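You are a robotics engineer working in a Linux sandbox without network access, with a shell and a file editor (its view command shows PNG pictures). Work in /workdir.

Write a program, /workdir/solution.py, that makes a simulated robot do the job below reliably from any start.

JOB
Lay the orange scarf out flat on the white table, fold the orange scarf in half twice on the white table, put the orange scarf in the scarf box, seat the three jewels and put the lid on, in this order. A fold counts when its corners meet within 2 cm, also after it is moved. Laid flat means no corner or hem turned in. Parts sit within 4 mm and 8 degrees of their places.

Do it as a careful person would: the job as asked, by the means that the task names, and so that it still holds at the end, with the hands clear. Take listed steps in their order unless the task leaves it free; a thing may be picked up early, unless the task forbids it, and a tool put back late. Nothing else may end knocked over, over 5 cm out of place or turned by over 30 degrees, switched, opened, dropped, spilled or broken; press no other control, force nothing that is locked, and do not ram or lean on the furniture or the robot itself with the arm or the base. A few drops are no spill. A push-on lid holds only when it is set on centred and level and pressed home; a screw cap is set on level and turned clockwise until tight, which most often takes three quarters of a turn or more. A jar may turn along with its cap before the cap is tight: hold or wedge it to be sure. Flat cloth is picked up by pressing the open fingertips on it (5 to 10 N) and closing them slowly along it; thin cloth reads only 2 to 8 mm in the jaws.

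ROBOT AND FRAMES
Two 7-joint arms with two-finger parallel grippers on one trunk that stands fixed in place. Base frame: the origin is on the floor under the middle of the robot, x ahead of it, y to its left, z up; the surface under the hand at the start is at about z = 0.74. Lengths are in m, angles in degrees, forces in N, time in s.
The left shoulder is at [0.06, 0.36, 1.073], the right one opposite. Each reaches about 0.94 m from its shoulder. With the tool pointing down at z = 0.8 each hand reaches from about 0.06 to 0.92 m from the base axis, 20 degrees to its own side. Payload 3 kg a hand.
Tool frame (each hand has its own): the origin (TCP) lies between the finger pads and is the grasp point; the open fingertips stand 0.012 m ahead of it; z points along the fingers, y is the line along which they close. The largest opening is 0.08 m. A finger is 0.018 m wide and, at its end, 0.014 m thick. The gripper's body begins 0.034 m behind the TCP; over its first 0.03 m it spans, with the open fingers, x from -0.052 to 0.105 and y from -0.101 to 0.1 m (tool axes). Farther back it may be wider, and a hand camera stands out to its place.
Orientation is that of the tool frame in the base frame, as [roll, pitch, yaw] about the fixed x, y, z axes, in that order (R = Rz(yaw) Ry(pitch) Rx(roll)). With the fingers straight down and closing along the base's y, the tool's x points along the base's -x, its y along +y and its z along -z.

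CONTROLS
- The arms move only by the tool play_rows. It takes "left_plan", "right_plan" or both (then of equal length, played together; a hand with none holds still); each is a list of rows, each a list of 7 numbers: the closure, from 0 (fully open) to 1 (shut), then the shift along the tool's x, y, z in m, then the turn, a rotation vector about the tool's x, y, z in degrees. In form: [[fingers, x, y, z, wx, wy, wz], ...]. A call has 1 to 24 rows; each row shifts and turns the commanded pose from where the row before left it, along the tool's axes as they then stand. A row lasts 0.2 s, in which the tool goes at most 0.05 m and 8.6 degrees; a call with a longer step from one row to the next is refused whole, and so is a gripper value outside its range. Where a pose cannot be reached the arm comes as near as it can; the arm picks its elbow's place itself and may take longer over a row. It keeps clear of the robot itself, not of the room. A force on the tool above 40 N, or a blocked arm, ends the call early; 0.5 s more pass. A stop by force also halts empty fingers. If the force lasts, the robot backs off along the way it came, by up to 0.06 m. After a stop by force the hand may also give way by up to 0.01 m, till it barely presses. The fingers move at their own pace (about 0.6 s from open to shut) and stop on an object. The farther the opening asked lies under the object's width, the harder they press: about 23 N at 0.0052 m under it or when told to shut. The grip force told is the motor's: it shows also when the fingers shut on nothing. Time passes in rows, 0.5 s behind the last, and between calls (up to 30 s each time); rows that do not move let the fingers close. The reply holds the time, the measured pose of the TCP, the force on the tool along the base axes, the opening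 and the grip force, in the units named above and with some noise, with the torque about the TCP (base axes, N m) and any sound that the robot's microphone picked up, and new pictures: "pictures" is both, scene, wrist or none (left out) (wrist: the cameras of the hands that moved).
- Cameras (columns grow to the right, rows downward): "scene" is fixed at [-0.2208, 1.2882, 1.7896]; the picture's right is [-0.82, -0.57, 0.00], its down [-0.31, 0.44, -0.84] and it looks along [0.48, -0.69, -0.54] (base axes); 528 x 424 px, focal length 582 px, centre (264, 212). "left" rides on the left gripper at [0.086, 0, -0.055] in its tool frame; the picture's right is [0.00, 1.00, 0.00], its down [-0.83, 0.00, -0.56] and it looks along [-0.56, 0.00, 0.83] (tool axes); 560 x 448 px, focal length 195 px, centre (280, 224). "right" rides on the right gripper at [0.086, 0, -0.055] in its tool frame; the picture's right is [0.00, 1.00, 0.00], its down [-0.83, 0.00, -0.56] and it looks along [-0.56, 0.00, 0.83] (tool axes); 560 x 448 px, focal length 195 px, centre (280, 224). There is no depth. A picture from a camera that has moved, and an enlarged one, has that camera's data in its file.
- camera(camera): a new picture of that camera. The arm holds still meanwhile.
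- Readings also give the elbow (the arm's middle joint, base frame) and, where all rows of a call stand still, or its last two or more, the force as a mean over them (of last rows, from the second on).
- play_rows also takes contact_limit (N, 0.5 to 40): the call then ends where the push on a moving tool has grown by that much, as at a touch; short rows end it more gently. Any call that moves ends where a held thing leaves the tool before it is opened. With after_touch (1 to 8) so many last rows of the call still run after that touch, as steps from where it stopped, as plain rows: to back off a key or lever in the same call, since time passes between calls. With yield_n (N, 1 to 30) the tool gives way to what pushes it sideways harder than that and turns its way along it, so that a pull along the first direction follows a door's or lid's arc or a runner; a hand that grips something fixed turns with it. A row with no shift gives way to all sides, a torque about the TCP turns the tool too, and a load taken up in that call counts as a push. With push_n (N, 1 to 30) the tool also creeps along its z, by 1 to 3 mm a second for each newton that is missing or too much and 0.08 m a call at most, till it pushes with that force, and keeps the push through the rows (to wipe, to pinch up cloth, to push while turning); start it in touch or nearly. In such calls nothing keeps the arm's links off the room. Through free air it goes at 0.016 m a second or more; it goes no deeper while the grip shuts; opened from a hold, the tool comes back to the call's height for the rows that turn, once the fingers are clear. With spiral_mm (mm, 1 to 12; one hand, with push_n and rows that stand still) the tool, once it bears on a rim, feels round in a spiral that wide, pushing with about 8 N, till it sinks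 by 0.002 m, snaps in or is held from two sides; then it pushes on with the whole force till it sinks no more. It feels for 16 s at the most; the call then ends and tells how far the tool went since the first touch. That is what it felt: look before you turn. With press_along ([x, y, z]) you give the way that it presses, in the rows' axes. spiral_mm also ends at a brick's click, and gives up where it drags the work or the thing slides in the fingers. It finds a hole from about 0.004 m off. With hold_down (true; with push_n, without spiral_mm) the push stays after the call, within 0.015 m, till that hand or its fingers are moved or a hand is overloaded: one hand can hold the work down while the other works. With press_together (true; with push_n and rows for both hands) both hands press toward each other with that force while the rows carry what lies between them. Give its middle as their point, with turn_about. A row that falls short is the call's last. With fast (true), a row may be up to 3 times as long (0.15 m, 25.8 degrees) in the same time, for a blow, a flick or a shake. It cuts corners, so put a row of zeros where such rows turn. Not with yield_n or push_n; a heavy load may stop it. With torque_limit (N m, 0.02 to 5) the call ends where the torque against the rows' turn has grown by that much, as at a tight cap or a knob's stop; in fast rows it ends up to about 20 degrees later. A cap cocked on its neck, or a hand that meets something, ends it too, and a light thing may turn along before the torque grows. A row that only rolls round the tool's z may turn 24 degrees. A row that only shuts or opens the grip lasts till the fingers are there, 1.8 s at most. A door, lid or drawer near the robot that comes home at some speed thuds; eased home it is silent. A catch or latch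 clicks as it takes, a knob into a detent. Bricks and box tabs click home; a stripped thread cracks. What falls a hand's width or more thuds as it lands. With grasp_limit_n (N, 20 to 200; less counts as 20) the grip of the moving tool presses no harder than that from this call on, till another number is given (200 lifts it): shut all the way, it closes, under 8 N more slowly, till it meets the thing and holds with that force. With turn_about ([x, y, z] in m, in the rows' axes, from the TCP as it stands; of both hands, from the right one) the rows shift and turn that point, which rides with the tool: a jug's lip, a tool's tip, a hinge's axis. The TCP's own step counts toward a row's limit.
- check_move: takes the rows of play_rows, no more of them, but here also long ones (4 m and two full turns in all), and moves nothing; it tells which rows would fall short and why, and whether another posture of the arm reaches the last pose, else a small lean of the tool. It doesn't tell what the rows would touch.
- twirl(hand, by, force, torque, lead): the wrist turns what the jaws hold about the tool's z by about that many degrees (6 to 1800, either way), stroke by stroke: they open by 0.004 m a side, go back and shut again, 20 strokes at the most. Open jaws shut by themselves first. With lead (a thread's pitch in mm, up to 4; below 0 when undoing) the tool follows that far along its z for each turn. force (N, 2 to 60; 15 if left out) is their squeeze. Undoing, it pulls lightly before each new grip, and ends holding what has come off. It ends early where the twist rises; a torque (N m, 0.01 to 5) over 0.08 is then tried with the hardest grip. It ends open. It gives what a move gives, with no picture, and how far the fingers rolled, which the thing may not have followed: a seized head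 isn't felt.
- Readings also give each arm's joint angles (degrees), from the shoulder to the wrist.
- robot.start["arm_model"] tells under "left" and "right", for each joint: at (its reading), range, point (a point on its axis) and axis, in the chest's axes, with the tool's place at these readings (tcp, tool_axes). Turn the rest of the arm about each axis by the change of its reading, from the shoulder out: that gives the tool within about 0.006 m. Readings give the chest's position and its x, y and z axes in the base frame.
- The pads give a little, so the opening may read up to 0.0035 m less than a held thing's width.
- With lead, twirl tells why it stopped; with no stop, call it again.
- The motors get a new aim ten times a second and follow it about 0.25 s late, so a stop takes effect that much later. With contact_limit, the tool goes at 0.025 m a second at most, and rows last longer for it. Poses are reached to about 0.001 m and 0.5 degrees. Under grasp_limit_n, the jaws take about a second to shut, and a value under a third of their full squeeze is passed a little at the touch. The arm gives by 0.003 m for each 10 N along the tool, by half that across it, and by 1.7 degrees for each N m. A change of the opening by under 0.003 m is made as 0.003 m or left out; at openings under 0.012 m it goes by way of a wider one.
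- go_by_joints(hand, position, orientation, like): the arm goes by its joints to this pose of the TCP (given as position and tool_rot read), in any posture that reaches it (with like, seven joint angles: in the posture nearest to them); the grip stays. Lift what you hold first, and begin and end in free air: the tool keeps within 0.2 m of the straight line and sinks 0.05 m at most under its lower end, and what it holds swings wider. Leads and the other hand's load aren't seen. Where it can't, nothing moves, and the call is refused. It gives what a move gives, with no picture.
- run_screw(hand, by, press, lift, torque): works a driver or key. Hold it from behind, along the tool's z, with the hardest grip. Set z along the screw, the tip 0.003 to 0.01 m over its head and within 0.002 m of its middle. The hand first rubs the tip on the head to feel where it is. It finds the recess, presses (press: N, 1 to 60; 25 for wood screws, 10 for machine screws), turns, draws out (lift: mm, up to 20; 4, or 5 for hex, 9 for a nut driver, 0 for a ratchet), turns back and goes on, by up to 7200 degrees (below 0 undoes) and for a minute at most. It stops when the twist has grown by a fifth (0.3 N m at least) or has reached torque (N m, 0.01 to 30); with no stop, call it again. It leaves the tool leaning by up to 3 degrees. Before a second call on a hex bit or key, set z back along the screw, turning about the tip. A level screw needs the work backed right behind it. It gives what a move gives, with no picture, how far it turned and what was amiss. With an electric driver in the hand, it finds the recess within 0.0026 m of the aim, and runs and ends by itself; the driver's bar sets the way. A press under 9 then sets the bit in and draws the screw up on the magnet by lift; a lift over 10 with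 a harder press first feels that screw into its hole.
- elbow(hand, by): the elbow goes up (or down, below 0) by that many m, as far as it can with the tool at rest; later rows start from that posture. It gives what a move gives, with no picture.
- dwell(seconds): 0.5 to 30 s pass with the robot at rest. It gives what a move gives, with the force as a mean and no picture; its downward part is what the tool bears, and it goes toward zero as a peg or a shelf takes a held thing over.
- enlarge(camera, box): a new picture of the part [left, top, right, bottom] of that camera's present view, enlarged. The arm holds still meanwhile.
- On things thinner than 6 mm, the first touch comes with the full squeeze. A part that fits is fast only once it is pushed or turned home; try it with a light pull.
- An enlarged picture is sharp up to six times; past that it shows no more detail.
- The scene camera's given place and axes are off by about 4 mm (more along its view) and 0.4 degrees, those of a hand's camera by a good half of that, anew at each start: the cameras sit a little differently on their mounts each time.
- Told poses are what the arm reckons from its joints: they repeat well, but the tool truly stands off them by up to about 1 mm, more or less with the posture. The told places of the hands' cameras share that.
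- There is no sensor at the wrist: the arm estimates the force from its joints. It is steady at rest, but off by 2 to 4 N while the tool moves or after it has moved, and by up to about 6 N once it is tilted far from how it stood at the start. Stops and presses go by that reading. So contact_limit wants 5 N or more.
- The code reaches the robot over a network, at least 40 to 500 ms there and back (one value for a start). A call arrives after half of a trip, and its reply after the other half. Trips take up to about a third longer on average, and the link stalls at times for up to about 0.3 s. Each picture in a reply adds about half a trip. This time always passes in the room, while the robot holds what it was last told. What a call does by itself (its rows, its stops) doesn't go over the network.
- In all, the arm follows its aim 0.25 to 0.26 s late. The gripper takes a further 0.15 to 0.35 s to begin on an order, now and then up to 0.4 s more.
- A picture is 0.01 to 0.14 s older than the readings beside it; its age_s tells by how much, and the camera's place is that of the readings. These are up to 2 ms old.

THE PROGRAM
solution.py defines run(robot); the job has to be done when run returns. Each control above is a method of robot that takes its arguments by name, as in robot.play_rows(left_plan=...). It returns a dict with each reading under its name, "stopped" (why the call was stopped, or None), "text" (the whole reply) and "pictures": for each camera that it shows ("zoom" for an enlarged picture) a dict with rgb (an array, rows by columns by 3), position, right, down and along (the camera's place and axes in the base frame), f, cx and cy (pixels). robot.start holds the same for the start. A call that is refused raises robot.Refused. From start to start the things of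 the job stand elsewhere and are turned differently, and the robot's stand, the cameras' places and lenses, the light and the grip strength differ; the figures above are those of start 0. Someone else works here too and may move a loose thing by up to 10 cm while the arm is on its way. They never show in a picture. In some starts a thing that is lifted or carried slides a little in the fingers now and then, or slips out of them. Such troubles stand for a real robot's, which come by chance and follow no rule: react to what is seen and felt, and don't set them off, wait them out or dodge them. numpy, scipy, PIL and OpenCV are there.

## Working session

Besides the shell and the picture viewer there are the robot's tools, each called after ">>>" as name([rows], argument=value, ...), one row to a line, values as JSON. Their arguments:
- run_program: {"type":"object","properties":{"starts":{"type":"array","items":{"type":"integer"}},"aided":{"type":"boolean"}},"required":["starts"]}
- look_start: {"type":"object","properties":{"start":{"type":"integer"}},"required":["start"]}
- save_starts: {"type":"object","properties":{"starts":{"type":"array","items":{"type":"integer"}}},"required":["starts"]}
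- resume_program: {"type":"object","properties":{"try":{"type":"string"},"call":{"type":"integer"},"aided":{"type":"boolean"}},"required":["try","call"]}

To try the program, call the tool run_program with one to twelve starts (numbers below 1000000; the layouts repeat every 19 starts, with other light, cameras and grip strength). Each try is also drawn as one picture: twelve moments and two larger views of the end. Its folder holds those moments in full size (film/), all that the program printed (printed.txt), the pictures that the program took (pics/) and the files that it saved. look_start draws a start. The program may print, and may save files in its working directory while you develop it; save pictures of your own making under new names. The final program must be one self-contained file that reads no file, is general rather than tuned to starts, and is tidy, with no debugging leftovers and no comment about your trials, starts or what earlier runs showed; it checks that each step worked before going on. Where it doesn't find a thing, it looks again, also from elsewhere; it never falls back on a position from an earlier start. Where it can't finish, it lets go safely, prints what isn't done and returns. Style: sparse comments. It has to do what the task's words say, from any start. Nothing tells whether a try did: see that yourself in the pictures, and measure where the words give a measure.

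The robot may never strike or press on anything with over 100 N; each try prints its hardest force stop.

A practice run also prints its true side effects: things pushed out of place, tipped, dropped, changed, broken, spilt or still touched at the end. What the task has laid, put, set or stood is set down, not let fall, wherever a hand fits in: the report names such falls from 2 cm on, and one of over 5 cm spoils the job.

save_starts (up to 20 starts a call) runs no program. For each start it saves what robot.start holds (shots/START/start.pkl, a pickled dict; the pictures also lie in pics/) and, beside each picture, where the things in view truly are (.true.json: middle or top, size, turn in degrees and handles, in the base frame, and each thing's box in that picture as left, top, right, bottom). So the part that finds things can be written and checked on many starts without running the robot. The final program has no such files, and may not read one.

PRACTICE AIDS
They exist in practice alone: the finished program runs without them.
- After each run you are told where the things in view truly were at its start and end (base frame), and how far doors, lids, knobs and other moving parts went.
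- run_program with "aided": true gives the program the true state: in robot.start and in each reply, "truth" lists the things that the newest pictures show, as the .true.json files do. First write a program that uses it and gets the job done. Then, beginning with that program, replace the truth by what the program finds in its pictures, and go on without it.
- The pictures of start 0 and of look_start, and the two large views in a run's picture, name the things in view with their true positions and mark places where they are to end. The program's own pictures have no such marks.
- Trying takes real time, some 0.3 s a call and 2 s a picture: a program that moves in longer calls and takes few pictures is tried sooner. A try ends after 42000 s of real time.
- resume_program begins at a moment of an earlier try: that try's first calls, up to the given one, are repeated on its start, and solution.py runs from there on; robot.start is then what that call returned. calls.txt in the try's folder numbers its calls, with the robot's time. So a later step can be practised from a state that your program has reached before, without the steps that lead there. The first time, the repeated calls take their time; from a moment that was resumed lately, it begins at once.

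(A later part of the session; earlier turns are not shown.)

View /workdir/pics/a.png

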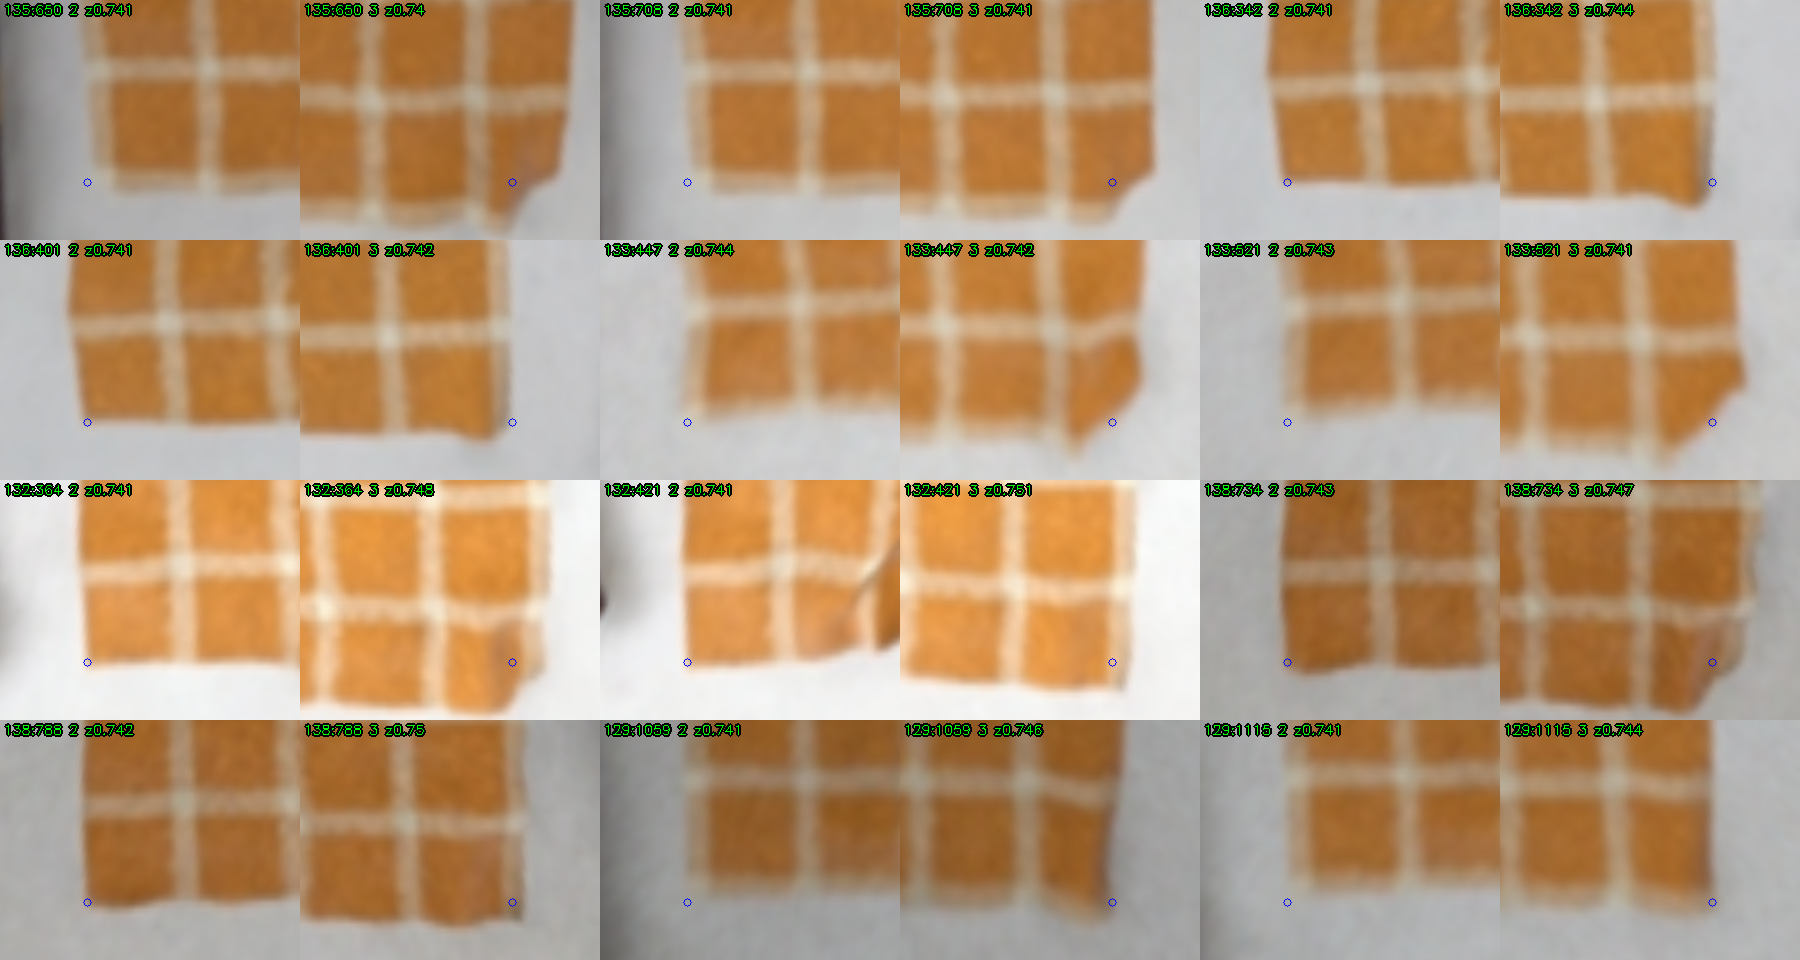

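```bash
cd /workdir && wc -l src/*.py && cat src/d_scarf.py
```

```text
  398 src/a_base.py
  168 src/b_rig.py
  409 src/c_table.py
  555 src/d_scarf.py
   34 src/dev.py
 1564 total


# ---------------------------------------------------------------- the scarf

class Scarf:
    """Spreads, folds and packs the scarf."""

    SQUARE_ON = {'left': -90, 'right': 90}
    OVERHANG, TAB = 0.02, 0.024
    THICKNESS = {1: 0.0006, 2: 0.00175, 4: 0.00325}  # the least that so many layers read in the jaws

    def __init__(self, rig, bench):
        self.rig, self.bench = rig, bench
        self.packed, self.misses, self.openings = False, 0, 0
        self.yaws, self.lane = self.SQUARE_ON, 0.0

    def holds(self, hand):
        return 0.0006 < self.rig.width[hand] < 0.02 and self.rig.gap[hand] < 0.001

    def outline(self, hand, x, y, z):
        """The points that the scarf covers, on the table and over its edge, seen from above."""
        edge = self.bench.edge
        self.rig.travel(hand, (edge + x, y), z, 0)
        grid = Frame((edge + 0.23, y)).grid((0.54, 0.8), 0.001)
        rgb = self.rig.look(hand).sample(raised(grid, TABLE + 0.002))
        beyond, red = grid[..., 0] < edge + 0.003, rgb[..., 0]
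        rgb[beyond & (red < 1.5 * rgb[..., 2]) & (red < 1.4 * np.median(red[beyond]))] = 0  # the floor
        points = grid[cloth_mask(rgb, 0.001)]
        if len(points) < 3000:
            raise Trouble('the scarf is not where it was')
        return points

    def watch(self, y=None):
        y = self.lane if y is None else y
        self.rig.park('right')
        for _ in range(2):
            points = self.outline('left', 0.12, max(y, -0.2), 1.13)
            y, before = points[:, 1].mean(), y
            if abs(y - before) < 0.1:
                break
        sheet = Sheet(points)
        D.cloth('watch', round(sheet.area / SCARF ** 2, 3), 'sides', (sheet.sides * 1000).astype(int), 'miss', (np.array(list(sheet.missing.values())) * 1000).astype(int), round(sheet.frame.yaw))  #D
        return sheet

    def pinch(self, spots, gap=0.044, force=7, floor=TABLE):
        """Presses open fingers on the cloth, closes them along it and lifts it a little."""
        rig = self.rig

        def height(hand, gap):
            return floor + TIP + 0.001 + (gap / 2 + 0.014) * abs(np.sin(np.radians(spots[hand].get('roll', 0))))

        rig.play({hand: dict(spot, z=max(floor + 0.1, rig.pose[hand][2] - 0.2), gap=gap) for hand, spot in spots.items()},
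                 {**{hand: dict(z=height(hand, gap) + 0.015) for hand in spots}, 'step': 0.035},
                 {**{hand: dict(z=height(hand, gap)) for hand in spots}, 'step': 0.006})
        rig.play({**{hand: {} for hand in spots}, 'rows': 5}, push_n=force)
        for _ in range(4):
            rig.gap.update({hand: min(rig.width[hand], gap) for hand in spots})
            left = max(rig.gap[hand] for hand in spots)
            shut = {hand: dict(gap=0, z=rig.pose[hand][2] + height(hand, 0) - height(hand, left)) for hand in spots}
            if not rig.play({**shut, 'rows': max(1, int(left / 0.004))}, push_n=force):
                break
        rig.play({**{hand: dict(z=floor + TIP + 0.025) for hand in spots}, 'step': 0.012}, {'rows': 2}, grasp_limit_n=200)
        rig.look(next(iter(spots)), (140, 150, 420, 374)); D.cloth('pinched', {h: rig.width[h] for h in spots})  #D
        return all(self.holds(hand) and rig.width[hand] > 0.0011 for hand in spots)

    def drop(self, *hands, gap=0.056):
        self.rig.play({hand: dict(gap=gap) for hand in hands}, {'rows': 3}, grasp_limit_n=200)
        self.rig.play({hand: dict(z=max(0.86, self.rig.pose[hand][2])) for hand in hands})

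    def haul(self, *legs):
        self.rig.play(*legs)
        if not all(self.holds(hand) for hand in HANDS if hand in legs[0]):
            raise Trouble('the scarf slipped from the fingers')

    def both(self, width, x, z, step=0.045):
        """A leg for the two hands side by side, x ahead of the table's edge."""
        return {'step': step, **{hand: within_reach(hand, (self.bench.edge + x, self.lane + SIDE[hand] * width / 2), z,
                                                    self.yaws[hand]) for hand in HANDS}}

    def slanted(self, hand, x, y, z, tilt, splay=0, lean=0, shift=0):
        """The pose with the fingertips x ahead of the table's edge and z above it, tilted away from the robot.

        With a shift, the place is that of the lower fingertip, so far from the middle of the jaws.
        """
        pose = np.array([self.bench.edge + x, y, TABLE + z, self.SQUARE_ON[hand] + SIDE[hand] * splay, lean, SIDE[hand] * tilt])
        pose[:3] += tool_axes(pose) @ (0, SIDE[hand] * shift, -TIP)
        return dict(zip(Rig.KEYS, pose))

    def grip_overhang(self, places, layers):
        """Scoops up the hem that hangs over the table's edge with the lower fingers and shuts the jaws on it.

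        Close to its shoulder or to the other hand, a hand has to be splayed for that; tells by how much.
        """
        rig, edge, tilt = self.rig, self.bench.edge, 55
        close = 0 < np.ptp(list(places.values())) < 0.25
        splay = {hand: -14 if close else np.clip(200 * (SIDE[hand] * y - edge + 0.22), 0, 30) for hand, y in places.items()}
        clear = -0.035 if len(places) == 2 else -0.045

        def leg(x, z, gap, step):
            return {'step': step, **{hand: dict(self.slanted(hand, x - abs(splay[hand]) / 7000, y, z, tilt, splay[hand], shift=gap / 2), gap=gap)
                                     for hand, y in places.items()}}

        wide = {hand: y + SIDE[hand] * 0.05 * close for hand, y in places.items()}
        rig.play({hand: dict(xy=(edge + 0.13, y), z=0.97, yaw=self.SQUARE_ON[hand], lean=0, roll=0) for hand, y in wide.items()})
        for hand, y in wide.items():
            rig.swing(hand, [45, 25, 0, 155, -130, 45, 90], **self.slanted(hand, 0.06, y, 0.2, tilt, splay[hand]))
        rig.play(leg(-0.02, 0.04, 0.07, 0.045))
        x = -0.005
        for tries_left in (2, 1, 0):
            rig.play(leg(clear, 0, 0.07, 0.03), leg(clear, -0.04, 0.07, 0.03), {'rows': 1}, leg(x, -0.04, 0.07, 0.015), {'rows': 1})
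            if rig.play(leg(x, -0.022, 0.048, 0.005), leg(x - 0.004, -0.003, 0.024, 0.005), leg(x, 0, 0.014, 0.003), {'rows': 2},
                        contact_limit=20) and tries_left:
                x -= 0.004
                continue
            rig.play(leg(x, 0.002, 0, 0.005), {'rows': 3})
            [self.rig.look(h, (140, 150, 420, 374)) for h in places]; D.cloth('scooped', x, layers, [self.rig.width[h] for h in places])  #D
            if min(rig.width[hand] for hand in places) > self.THICKNESS[layers] or not tries_left:
                break
            rig.play(leg(x, 0, 0.02, 0.005), {'rows': 4})
            x += 0.0025
        self.haul(leg(0.002, 0.03, 0, 0.01))
        return splay

    def tips(self, hand): return self.rig.pose[hand][:3] + TIP * self.rig.axes[hand][:, 2]  #D

    def slip_out(self, hands, way):
        """Opens the slanted hands and draws them from under the cloth, the way that they lean."""
        rig = self.rig
        rig.play({hand: dict(gap=0.02) for hand in hands}, {'rows': 3}, grasp_limit_n=200)
        rig.play({'step': 0.015, **{hand: dict(xy=rig.pose[hand][:2] + 0.04 * toward(way), z=rig.pose[hand][2] + 0.005) for hand in hands}},
                 {hand: dict(z=0.85) for hand in hands},
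                 {hand: dict(x=max(rig.pose[hand][0], self.bench.edge + 0.12), y=rig.pose[hand][1] + SIDE[hand] * 0.03, z=0.96)
                  for hand in hands})

    def can_pinch(self, xy, yaw):
        """Whether the left hand gets down to a place past the box, the lid and the jewels."""
        bench, hand = self.bench, Frame(xy, yaw)
        knuckles = hand.at(np.array([[-0.02], [0.02]]), np.linspace(-0.08, 0.08, 9))
        return (reaches('left', xy) and max(bench.level(hand.at(0, b)) for b in (-0.05, 0, 0.05)) < LID_TOP
                and hand.at(0, np.array([-0.035, 0.035]))[:, 0].min() > bench.edge
                and bench.finger_room(xy, yaw, 0.06, 'scarf') > 0.003 and np.abs(bench.box.distance(knuckles, BOX_SIZE)).min() > 0.011)

    def pick_up(self, sheet):
        """Lifts the scarf with the left hand by the sharpest tip of its outline, or else anywhere."""
        bench, points = self.bench, sheet.points
        tips = sorted(cv2.convexHull(points.astype(np.float32))[:, 0], key=lambda tip: sharpness(points, tip, 0.06))
        places = [(tip + 0.02 * inward(points, tip), nearest(heading(inward(points, tip)), -50, 180)) for tip in tips]
        places += [(xy, nearest(bench.box.yaw + turn, -60, 180))
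                   for xy in sorted(points[::97], key=lambda xy: span(xy, points.mean(0))) for turn in (0, 90)]
        options = []
        for xy, yaw in places:
            if len(options) < 4 and all(span(xy, other['xy']) > 0.04 for other in options) and self.can_pinch(xy, yaw):
                options.append(dict(xy=xy, yaw=yaw))
        if not options:
            raise Trouble('no part of the scarf can be pinched')
        spot = options[self.misses % len(options)]
        D.log('tip', spot['xy'], spot['yaw'])  #D
        self.misses += 1
        if not self.pinch({'left': spot}, 0.06, floor=min(bench.level(spot['xy']), BOX_FLOOR)):
            raise Trouble('the scarf was not pinched')
        if self.rig.width['left'] > 0.0055:
            raise Trouble('the pinch is too thick to be safe')
        x, y = spot['xy']
        self.haul({'left': dict(xy=(max(x, bench.edge + 0.15), max(y, -0.15)), z=0.95), 'step': 0.03},
                  {'left': dict(xy=(bench.edge + 0.15, np.clip(y, 0, 0.3)), z=1.28)})
        self.misses = 0

    def take_trailing_hem(self):
        """Draws the hanging scarf over the table's edge; the right hand takes a hem near the corner that comes last.

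        Held beside its diagonal, the scarf then hangs with its two other corners well apart.
        """
        rig, edge = self.rig, self.bench.edge

        def leg(x, y, z, step, roll=0):
            pose = within_reach('left', (edge + x, self.lane + y), z, -50)
            return {'left': dict(pose, lean=pose['lean'] + roll * 0.75, roll=pose['roll'] - roll * 0.65), 'step': step}

        def trailing():
            points = self.outline('right', 0.12, self.lane - 0.12, 1.02)
            behind = points[(points - rig.pose['left'][:2]) @ toward(50) < 0]
            if len(behind) < 500:
                raise Trouble('the trailing scarf was not seen')
            tip = behind[np.argmax(span(behind, rig.pose['left']))]
            D.cloth('trail', tip, heading(inward(points, tip)), sharpness(points, tip, 0.05))  #D
            return points, Frame(tip, heading(rig.pose['left'][:2] - tip))

        self.haul(leg(0.06, -0.05, 1.27, 0.048), {'rows': 2})
        self.haul(leg(-0.05, -0.08, 1.25, 0.04), leg(-0.05, -0.15, 1.02, 0.048), leg(0.33, 0.1, 0.94, 0.035), leg(0.36, 0.27, 0.85, 0.035, 18))
        points, tip = trailing()
        for height in (0.95, 1.03):
            if tip.xy[0] < edge + 0.015:
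                self.haul(leg(0.4, 0.25, height, 0.035, 18), leg(0.4, 0.3, 0.85, 0.035, 18))
                points, tip = trailing()
        for along, inset in ((0.062, 0.013), (0.05, 0.018), (0.035, 0.022)):
            side = max((-1, 1), key=lambda side: min(flare(points, tip, side, radius) for radius in (along - 0.02, along + 0.02)))
            hem = Frame(tip.xy, tip.yaw + side * flare(points, tip, side, along))
            spot = within_reach('right', hem.at(along, -side * inset), TABLE + TIP, hem.yaw - side * 90)
            D.log('hem', side, hem.yaw, [[round(flare(points, tip, s, r)) for r in (0.025, 0.042, 0.062, 0.082)] for s in (-1, 1)], spot['xy'])  #D
            if self.pinch({'right': spot}):
                return spot['yaw'] + 90 - tip.yaw
            self.drop('right')
            points, tip = trailing()
        raise Trouble('the trailing hem was not pinched')

    def stretch(self, least, most, z):
        """Draws the hands apart, no farther than the scarf allows, and tells how far apart they may be."""
        self.haul(self.both(least, 0.2, z), {'rows': 2})
        taut = self.rig.play(self.both(most, 0.2, z, 0.003), contact_limit=7)
        width = span(self.rig.pose['left'], self.rig.pose['right']) - (0.02 if taut else 0)
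        D.log('taut', least, most, width, dict(self.rig.width))  #D
        self.rig.play(self.both(width, 0.2, z), contact_limit=40)
        return width

    def lay_triangle(self, right_yaw):
        """Lays the scarf down from the line between the hands, so that a corner points outward."""
        self.yaws = {'left': 0, 'right': right_yaw}
        apart = np.clip(1.1 * span(self.rig.pose['left'], self.rig.pose['right']), 0.24, 0.39)
        width = self.stretch(apart, 0.44, 1.1)
        self.haul(self.both(width, 0.38, 1.08), self.both(width, 0.3, 0.99, 0.03), self.both(width, 0.06, 0.78, 0.03))
        self.drop('left', gap=0.04)

    def take_apex(self):
        """Pinches the corner at the triangle's tip with the left hand; tells how far it is from the right hand."""
        for lean, inset in ((12, 0.015), (8, 0.026), (15, 0.02)):
            points = self.outline('left', 0.17, self.lane + 0.1, 1.1)
            apex, held = points[np.argmax(points[:, 0])], self.rig.pose['right'][:2]
            hem = (heading(apex - held) + heading(-inward(points, apex)) + 50) / 2
            D.cloth('apex', apex, hem, span(apex, held), heading(inward(points, apex)), sharpness(points, apex, 0.05))  #D
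            if span(apex, held) < 0.21:
                break
            spot = within_reach('left', Frame(apex, hem).at(-inset, inset - 0.003), TABLE + TIP, hem - 90, lean)
            if self.pinch({'left': spot}) and self.rig.width['left'] < 0.004:
                return span(apex, held)
            self.drop('left')
        raise Trouble('the second corner was not pinched')

    def open_out(self, sheet):
        """Gets the two ends of a hem of the crumpled scarf into the hands and draws it over the edge onto the table."""
        bench = self.bench
        self.pick_up(sheet)
        self.openings += 1
        if len(bench.jewels) < len(POCKETS) or bench.in_the_way():
            self.haul({'left': dict(xy=(bench.edge + 0.17, 0.45), z=1.36)})
            bench.clear_with_right()
        self.lay_triangle(self.take_trailing_hem())
        apart = self.take_apex()
        self.yaws = {'left': 0, 'right': 90}
        width = self.stretch(np.clip(apart - 0.05, 0.2, 0.26), 0.29, 1.14)
        self.haul(self.both(width, -0.03, 1.12), self.both(width, -0.03, 0.95),
                  self.both(width, 0.17, 0.79, 0.03), self.both(width, 0.355, 0.78, 0.03))
        self.drop(*HANDS)

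    def over(self, hand, corner, back, aside, z, step):
        """A leg that takes the shut fingertips to a place inside a corner, given as a frame that points outward."""
        yaw = nearest(corner.yaw, easy_yaw(hand, corner.xy) + 55 * SIDE[hand], 180)
        return {hand: dict(xy=drawn_in(hand, corner.at(-back, aside)), z=z + TIP, yaw=yaw, lean=0, roll=0, gap=0.004), 'step': step}
< truncated lines 265-291 >
... + 0.003, starts)
                D.log('wiped', hand, pair[HANDS.index(hand)], D.last.get(other + '_contact_force'))  #D
                rig.go(other, z=TABLE + 0.05)
            rig.play(above)
        return self.watch()

    def slide(self, frames, spots, gap):
        """Presses on the scarf and slides it from the first frame through the others.

        Each hand's spot is its place and its yaw in those frames, and its lean.
        """
        rig = self.rig
        first, *stages = [{hand: dict(xy=frame.at(a, b), yaw=frame.yaw + yaw, lean=lean) for hand, (a, b, yaw, lean) in spots.items()}
                          for frame in frames]
        rig.play({hand: dict(first[hand], z=0.84, roll=0, gap=gap) for hand in spots},
                 {**{hand: dict(z=TABLE + TIP + 0.02) for hand in spots}, 'step': 0.035},
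                 {**{hand: dict(z=TABLE + TIP + 0.004) for hand in spots}, 'step': 0.006})
        rig.play({**{hand: {} for hand in spots}, 'rows': 6}, push_n=8)
        rig.play(*[{**stage, 'step': 0.012} for stage in stages], {'rows': 1}, push_n=8)
        rig.play({hand: dict(z=0.9) for hand in spots})
        sheet = self.watch()
        D.cloth('slid', frames[-1].xy)  #D
        return sheet

    def slide_to_edge(self, sheet):
        """Slides the scarf till its near side hangs over the table's edge."""
        left, right = sheet.tip[Sheet.NEAR_LEFT], sheet.tip[Sheet.NEAR_RIGHT]
        hem, x = Frame((left + right) / 2, heading(left - right) - 90), self.bench.edge - self.OVERHANG
        if span(left, right) < 0.25:
            return self.slide([hem, Frame((x, hem.xy[1]))], {'left': (0.048, 0, 0, 0)}, OPEN)
        spots = {hand: (0.048, SIDE[hand] * (span(left, right) / 2 - 0.035), self.SQUARE_ON[hand], 0) for hand in HANDS}
        return self.slide([hem, Frame((x, self.lane))], spots, 0.004)

    def turn_to_edge(self, sheet):
        """Turns the halved scarf so that its hems lie on the left, and slides its end over the table's edge."""
        edge = self.bench.edge
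        turned = Frame((edge + 0.18, self.lane - np.clip(self.lane, -0.02, 0.02)), 90)
        end = Frame((edge - self.OVERHANG + sheet.sides[::2].mean() / 2, self.lane - np.clip(self.lane, -0.11, 0.11)), 90)
        spots = {'left': (0, 0.12, -90, 15), 'right': (0, -0.12, 90, 0)}
        return self.slide(Frame(sheet.middle, sheet.frame.yaw).turning_to(turned) + [end], spots, OPEN)

    def corners_to_edge(self, sheet):
        """Turns the folded scarf and slides its four corners over the table's edge; tells where along it they hang."""
        edge, tip, y = self.bench.edge, sheet.tip[Sheet.FAR_LEFT], self.lane - np.clip(self.lane, -0.07, 0.07)
        for _ in range(3):
            frames = Frame(sheet.middle, nearest(heading(tip - sheet.middle), 90)).turning_to(Frame((edge + 0.135, y), 180))
            frames.append(Frame((edge - 0.03 + span(tip, sheet.middle), y), 180))
            sheet = self.slide(frames, {'left': (0.02, 0, -180, 0)}, OPEN)
            tip = sheet.points[np.argmin(sheet.points[:, 0])]
            D.log('point', tip[0] - edge)  #D
            if tip[0] < edge - 0.014:
                return sheet.points[np.abs(sheet.points[:, 0] - edge) < 0.015, 1].mean()
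        raise Trouble('the corners of the scarf do not hang over the edge')

    def hang_over(self, sheet, margin):
        """Sees to it that both near corners of the slid scarf hang over the edge; tells where to grip them."""
        for tries_left in (2, 1, 0):
            x, y = sheet.points.T
            ends = np.percentile(y[x < max(self.bench.edge + 0.015, x.min() + 0.03)], (99.8, 0.2)) + (-margin, margin)
            overhang = self.bench.edge - np.array([x[np.abs(y - end) < 0.012].min(initial=1) for end in ends])
            D.log('overhang', overhang)  #D
            if overhang.min() > (0.01 if tries_left else 0.005):
                return dict(zip(HANDS, ends))
            if tries_left:
                sheet = self.slide_to_edge(sheet)
        raise Trouble('the scarf does not hang over the edge')

    def far_corner(self, hand, guess):
        """The far corner on a hand's side, as its camera sees it."""
        grid = Frame(guess).grid((0.16, 0.14), 0.001)
        view = self.rig.look(hand, around=raised(guess, TABLE), radius=0.09)
        points = grid[cloth_mask(view.sample(raised(grid, TABLE + 0.002)), 0.001)]
        if len(points) < 500:
            raise Trouble('a far corner of the scarf was not seen')
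        out = points @ (1, SIDE[hand])
        tip = points[out > out.max() - 0.003].mean(0)
        close = points[span(points, tip) < 0.03]
        square = np.array([np.percentile(close[:, 0], 99), SIDE[hand] * np.percentile(SIDE[hand] * close[:, 1], 99)])
        D.cloth('far', hand, tip, square)  #D
        return (tip + square) / 2

    def lay_again(self, sheet):
        """Lets the scarf hang from its near corners, held flat, and lays it down again toward the robot."""
        places = self.hang_over(self.slide_to_edge(sheet), 0.012)
        splay = self.grip_overhang(places, 1)

        def leg(x, z, step=0.045):
            return {'step': step, **{hand: self.slanted(hand, x, y, z, 35, splay[hand]) for hand, y in places.items()}}

        far = min(0.48, 0.87 - self.bench.edge)
        self.haul(leg(0.07, 0.13), leg(0.22, 0.38), leg(far, 0.35), {'rows': 3})
        D.cloth('hung')  #D
        self.haul(leg(far - 0.08, 0.29, 0.03), leg(0.12, 0.05, 0.03), leg(0.05, 0.02, 0.02))
        self.slip_out(HANDS, 180)

    def lay_flat(self, sheet):
        """Works on the scarf till it lies flat in the work area."""
        square, passes = (SCARF, SCARF), 0
        while True:
            spread = sheet.matches(square, 0.04)
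            if spread or sheet.has_near_hem(0.05) and sheet.area > 0.8 * SCARF ** 2:
                curled = [key for key in Sheet.CORNERS if (spread if key[0] > 0 else 0.005 < sheet.missing[key] < 0.035)]
                sheet = self.smooth(sheet, curled) if curled else sheet
            if sheet.matches(square, (0.012, 0.016, 0.019)[passes]):
                return sheet
            if passes < 2 and sheet.has_near_hem(0.025 if passes else 0.05):
                self.lay_again(sheet)
                passes += 1
            elif self.openings < 6:
                self.open_out(sheet)
                passes = 0
            else:
                raise GiveUp('the scarf did not come to lie flat')
            sheet = self.watch()

    def fold(self, sheet, margin, layers):
        """Takes the overhanging near corners and lays them on the far ones."""
        rig, edge = self.rig, self.bench.edge
        places = self.hang_over(sheet, margin)
        splay = self.grip_overhang(places, layers)
        start = {hand: np.array([0.44, y]) for hand, y in places.items()}

        def leg(spots, z, tilt, step=0.025, part=0):
            return {'step': step, **{hand: self.slanted(hand, x - edge, y, z, tilt, (1 - part) * splay[hand], -part * min(0.8 * splay[hand], 15))
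                                     for hand, (x, y) in spots.items()}}

        def arc(part):
            middle, across = (far['left'] + far['right']) / 2, far['left'] - far['right']
            half = span(*start.values()) / 2
            half += np.clip(np.linalg.norm(across) / 2 - margin - half, -0.003, 0.001)
            end = Frame(middle, heading(across) - 90)
            spots = {hand: start[hand] + part * (end.at(-self.TAB, SIDE[hand] * half) - start[hand]) for hand in HANDS}
            return leg(spots, 0.16 - 0.138 * part + 0.02 * np.sin(np.pi * part), 35 - 65 * part, 0.02, part)

        self.haul(leg(start, 0.12, 45), leg(start, 0.215, 40), leg(start, 0.16, 35), {'rows': 1})
        D.log('top', [np.array(rig.joints[h]).astype(int).tolist() for h in HANDS])  #D
        far = {hand: self.far_corner(hand, np.array([0.62, y])) for hand, y in places.items()}
        self.haul(arc(0.2), arc(0.4), arc(0.6), {'rows': 1})
        far = {hand: self.far_corner(hand, far[hand]) for hand in HANDS}
        self.haul(arc(0.8), arc(1.0), {'rows': 2})
        [self.rig.look(h, FULL) for h in HANDS]; D.cloth('placed', np.array([self.tips(h) for h in HANDS]), [np.array(rig.joints[h]).astype(int).tolist() for h in HANDS])  #D
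        self.slip_out(HANDS, 0)

    def pack(self, sheet):
        """Lifts the folded scarf by its four corners and lays it down along a diagonal of the box."""
        edge, box, y = self.bench.edge, self.bench.box, self.corners_to_edge(sheet)
        self.grip_overhang({'left': y}, 4)
        if self.rig.width['left'] < self.THICKNESS[4] - 0.0002:
            raise Trouble('not all four corners are in the jaws')
        inside = box.at(*INSIDE)
        way = nearest(box.yaw + 45, 180 + heading(inside - shoulder('left')), 90)

        def leg(ahead, z, step=0.02):
            x, y = inside + ahead * toward(way)
            return {'left': self.slanted('left', x - edge, y, z, 27, way - 180), 'step': step}

        D.log('way', way, inside, box.yaw)  #D
        self.haul({'left': self.slanted('left', 0.05, y, 0.14, 45), 'step': 0.025},
                  {'left': self.slanted('left', 0.13, y, 0.31, 30), 'step': 0.03}, leg(-0.13, 0.31, 0.035), {'rows': 4})
        self.rig.look('left', FULL); D.cloth('hung', np.array(self.rig.joints['left']).astype(int))  #D
        self.haul(leg(-0.125, 0.235), leg(-0.06, 0.175), leg(0.01, 0.11), leg(0.055, 0.07), leg(0.085, 0.052, 0.012), {'rows': 2})
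        self.rig.look('left', FULL); D.cloth('in', self.tips('left'))  #D
        self.slip_out(['left'], way)
        points = self.seen_in_box()
        inside = Frame(self.bench.box.at(*INSIDE), self.bench.box.yaw)
        tip = inside.at(*np.clip(inside.local(points[np.argmax(points @ toward(way))]), -0.087, 0.087))
        self.wipe('left', Frame(tip, way), BOX_FLOOR + 0.008)
        self.seen_in_box()

    def seen_in_box(self):
        """The points of the scarf, which has to lie within the walls of the box and still be a square."""
        bench = self.bench
        bench.box, view = bench.measure('left', bench.box, BOX_SIZE, BOX_TOP, nearest(bench.box.yaw, 0, 90))
        grid = bench.box.grid((0.4, 0.45), 0.001)
        points = grid[cloth_mask(view.sample(raised(grid, BOX_FLOOR + 0.008)), 0.001)]
        outside = Frame(bench.box.at(*INSIDE), bench.box.yaw).distance(points, INSIDE_SIZE) > 0.016
        if len(points) > 3000: sheet = Sheet(points); D.cloth('packed', len(points), outside.sum(), bench.box.local(points).min(0), bench.box.local(points).max(0), (sheet.sides * 1000).astype(int), (np.array(list(sheet.missing.values())) * 1000).astype(int))  #D
        if len(points) < 3000 or outside.sum() > 60 or not Sheet(points).matches((SCARF / 2, SCARF / 2), 0.04):
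            raise Trouble('the scarf does not lie well in the box')
        return points

    def settle(self, size, corners, z):
        """Checks a fold by its outline, and wipes down the corners that were laid on each other."""
        sheet = self.watch()
        if not sheet.matches(size, 0.03):
            raise Trouble('the fold is not true')
        for hand, key in corners.items():
            self.wipe(hand, sheet.pointing(key), z)
            self.rig.go(hand, y=sheet.corner[key][1], z=0.9)
        return self.watch()

    def fold_and_pack(self):
        bench = self.bench
        bench.clear_with_left()
        self.lane = bench.work.xy[1]
        sheet = self.lay_flat(self.watch(bench.cloth[:, 1].mean() if len(bench.cloth) else None))
        self.fold(self.slide_to_edge(sheet), 0.012, 1)
        sheet = self.settle((SCARF / 2, SCARF), {'left': Sheet.FAR_LEFT, 'right': Sheet.FAR_RIGHT}, TABLE + 0.0045)
        self.fold(self.turn_to_edge(sheet), 0.015, 2)
        self.pack(self.settle((SCARF / 2, SCARF / 2), {'left': Sheet.FAR_LEFT}, TABLE + 0.0075))
        self.packed = True
        bench.cloth = bench.cloth[:0]

    def let_go(self):
        """Lowers the scarf onto the work area if a hand has it."""
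        rig, bench = self.rig, self.bench
        hands = [hand for hand in HANDS if self.holds(hand) and hand not in bench.held]
        if len(hands) == 2:
            rig.play({hand: dict(x=max(rig.pose[hand][0], bench.edge + 0.1), z=max(rig.pose[hand][2], 0.84)) for hand in hands},
                     contact_limit=40)
            rig.play({hands.pop(): dict(gap=0.03)}, {'rows': 3}, grasp_limit_n=200)
        for hand in hands:
            x, y, z = rig.pose[hand][:3]
            aloft = z > 0.79 or x < bench.edge + 0.03
            if aloft:
                rig.play({hand: dict(x=np.clip(x, bench.edge + 0.1, 0.6), z=max(z, 0.84))}, contact_limit=40)
            bench.let_go(OTHER[hand])
            rig.park(OTHER[hand])
            if aloft:
                yaw = rig.pose[hand][3]
                upright = {} if rig.twisted(hand) else dict(yaw=nearest(yaw, easy_yaw(hand, bench.work.xy), 180), lean=0, roll=0)
                rig.play({hand: dict(z=max(z, 1.22 if upright else 1.0))},
                         {hand: dict(upright, xy=bench.work.at(-0.07, -0.05 * SIDE[hand]))},
                         {hand: dict(xy=bench.work.at(-0.05, 0.08 * SIDE[hand]), z=0.785 if upright else 0.82), 'step': 0.03})
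            self.drop(hand, gap=0.03)


def let_go(bench, scarf):
    """Empties both hands as gently as it can."""
    for step in (scarf.let_go, lambda: bench.let_go('left'), lambda: bench.let_go('right'), lambda: bench.rig.park(*HANDS)):
        for _ in range(3):
            try:
                step()
                break
            except Trouble as trouble:
                print(f'While letting go: {trouble}.')


def run(robot):
    rig = Rig(robot)
    bench = Bench(rig)
    scarf = Scarf(rig, bench)
    for _ in range(14):
        try:
            bench.prepare()
            if not scarf.packed:
                scarf.fold_and_pack()
            for name in POCKETS:
                if name not in bench.seated:
                    bench.seat(name)
            bench.close_box()
            break
        except SystemExit: return  #D
        except Trouble as trouble:
            print(f'Trying again: {trouble}.')
            D.trouble(trouble, rig)  #D
            let_go(bench, scarf)
        except GiveUp as trouble:
            print(f'Giving up: {trouble}.')
            break
    try:
        rig.park(*HANDS)
    except Trouble as trouble:
        print(f'While taking the hands away: {trouble}.')
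    undone = ['folding and packing the scarf'] * (not scarf.packed)
    undone += [f'seating the {name}' for name in POCKETS if name not in bench.seated] + ['putting the lid on'] * (not bench.closed)
    print(f'Not done: {", ".join(undone)}.' if undone else 'Done.')
_run = run  #D
def run(robot):  #D
    try: _run(robot)  #D
    except SystemExit: pass  #D
    except Exception: import traceback; D.log('CRASH', traceback.format_exc())  #D
```

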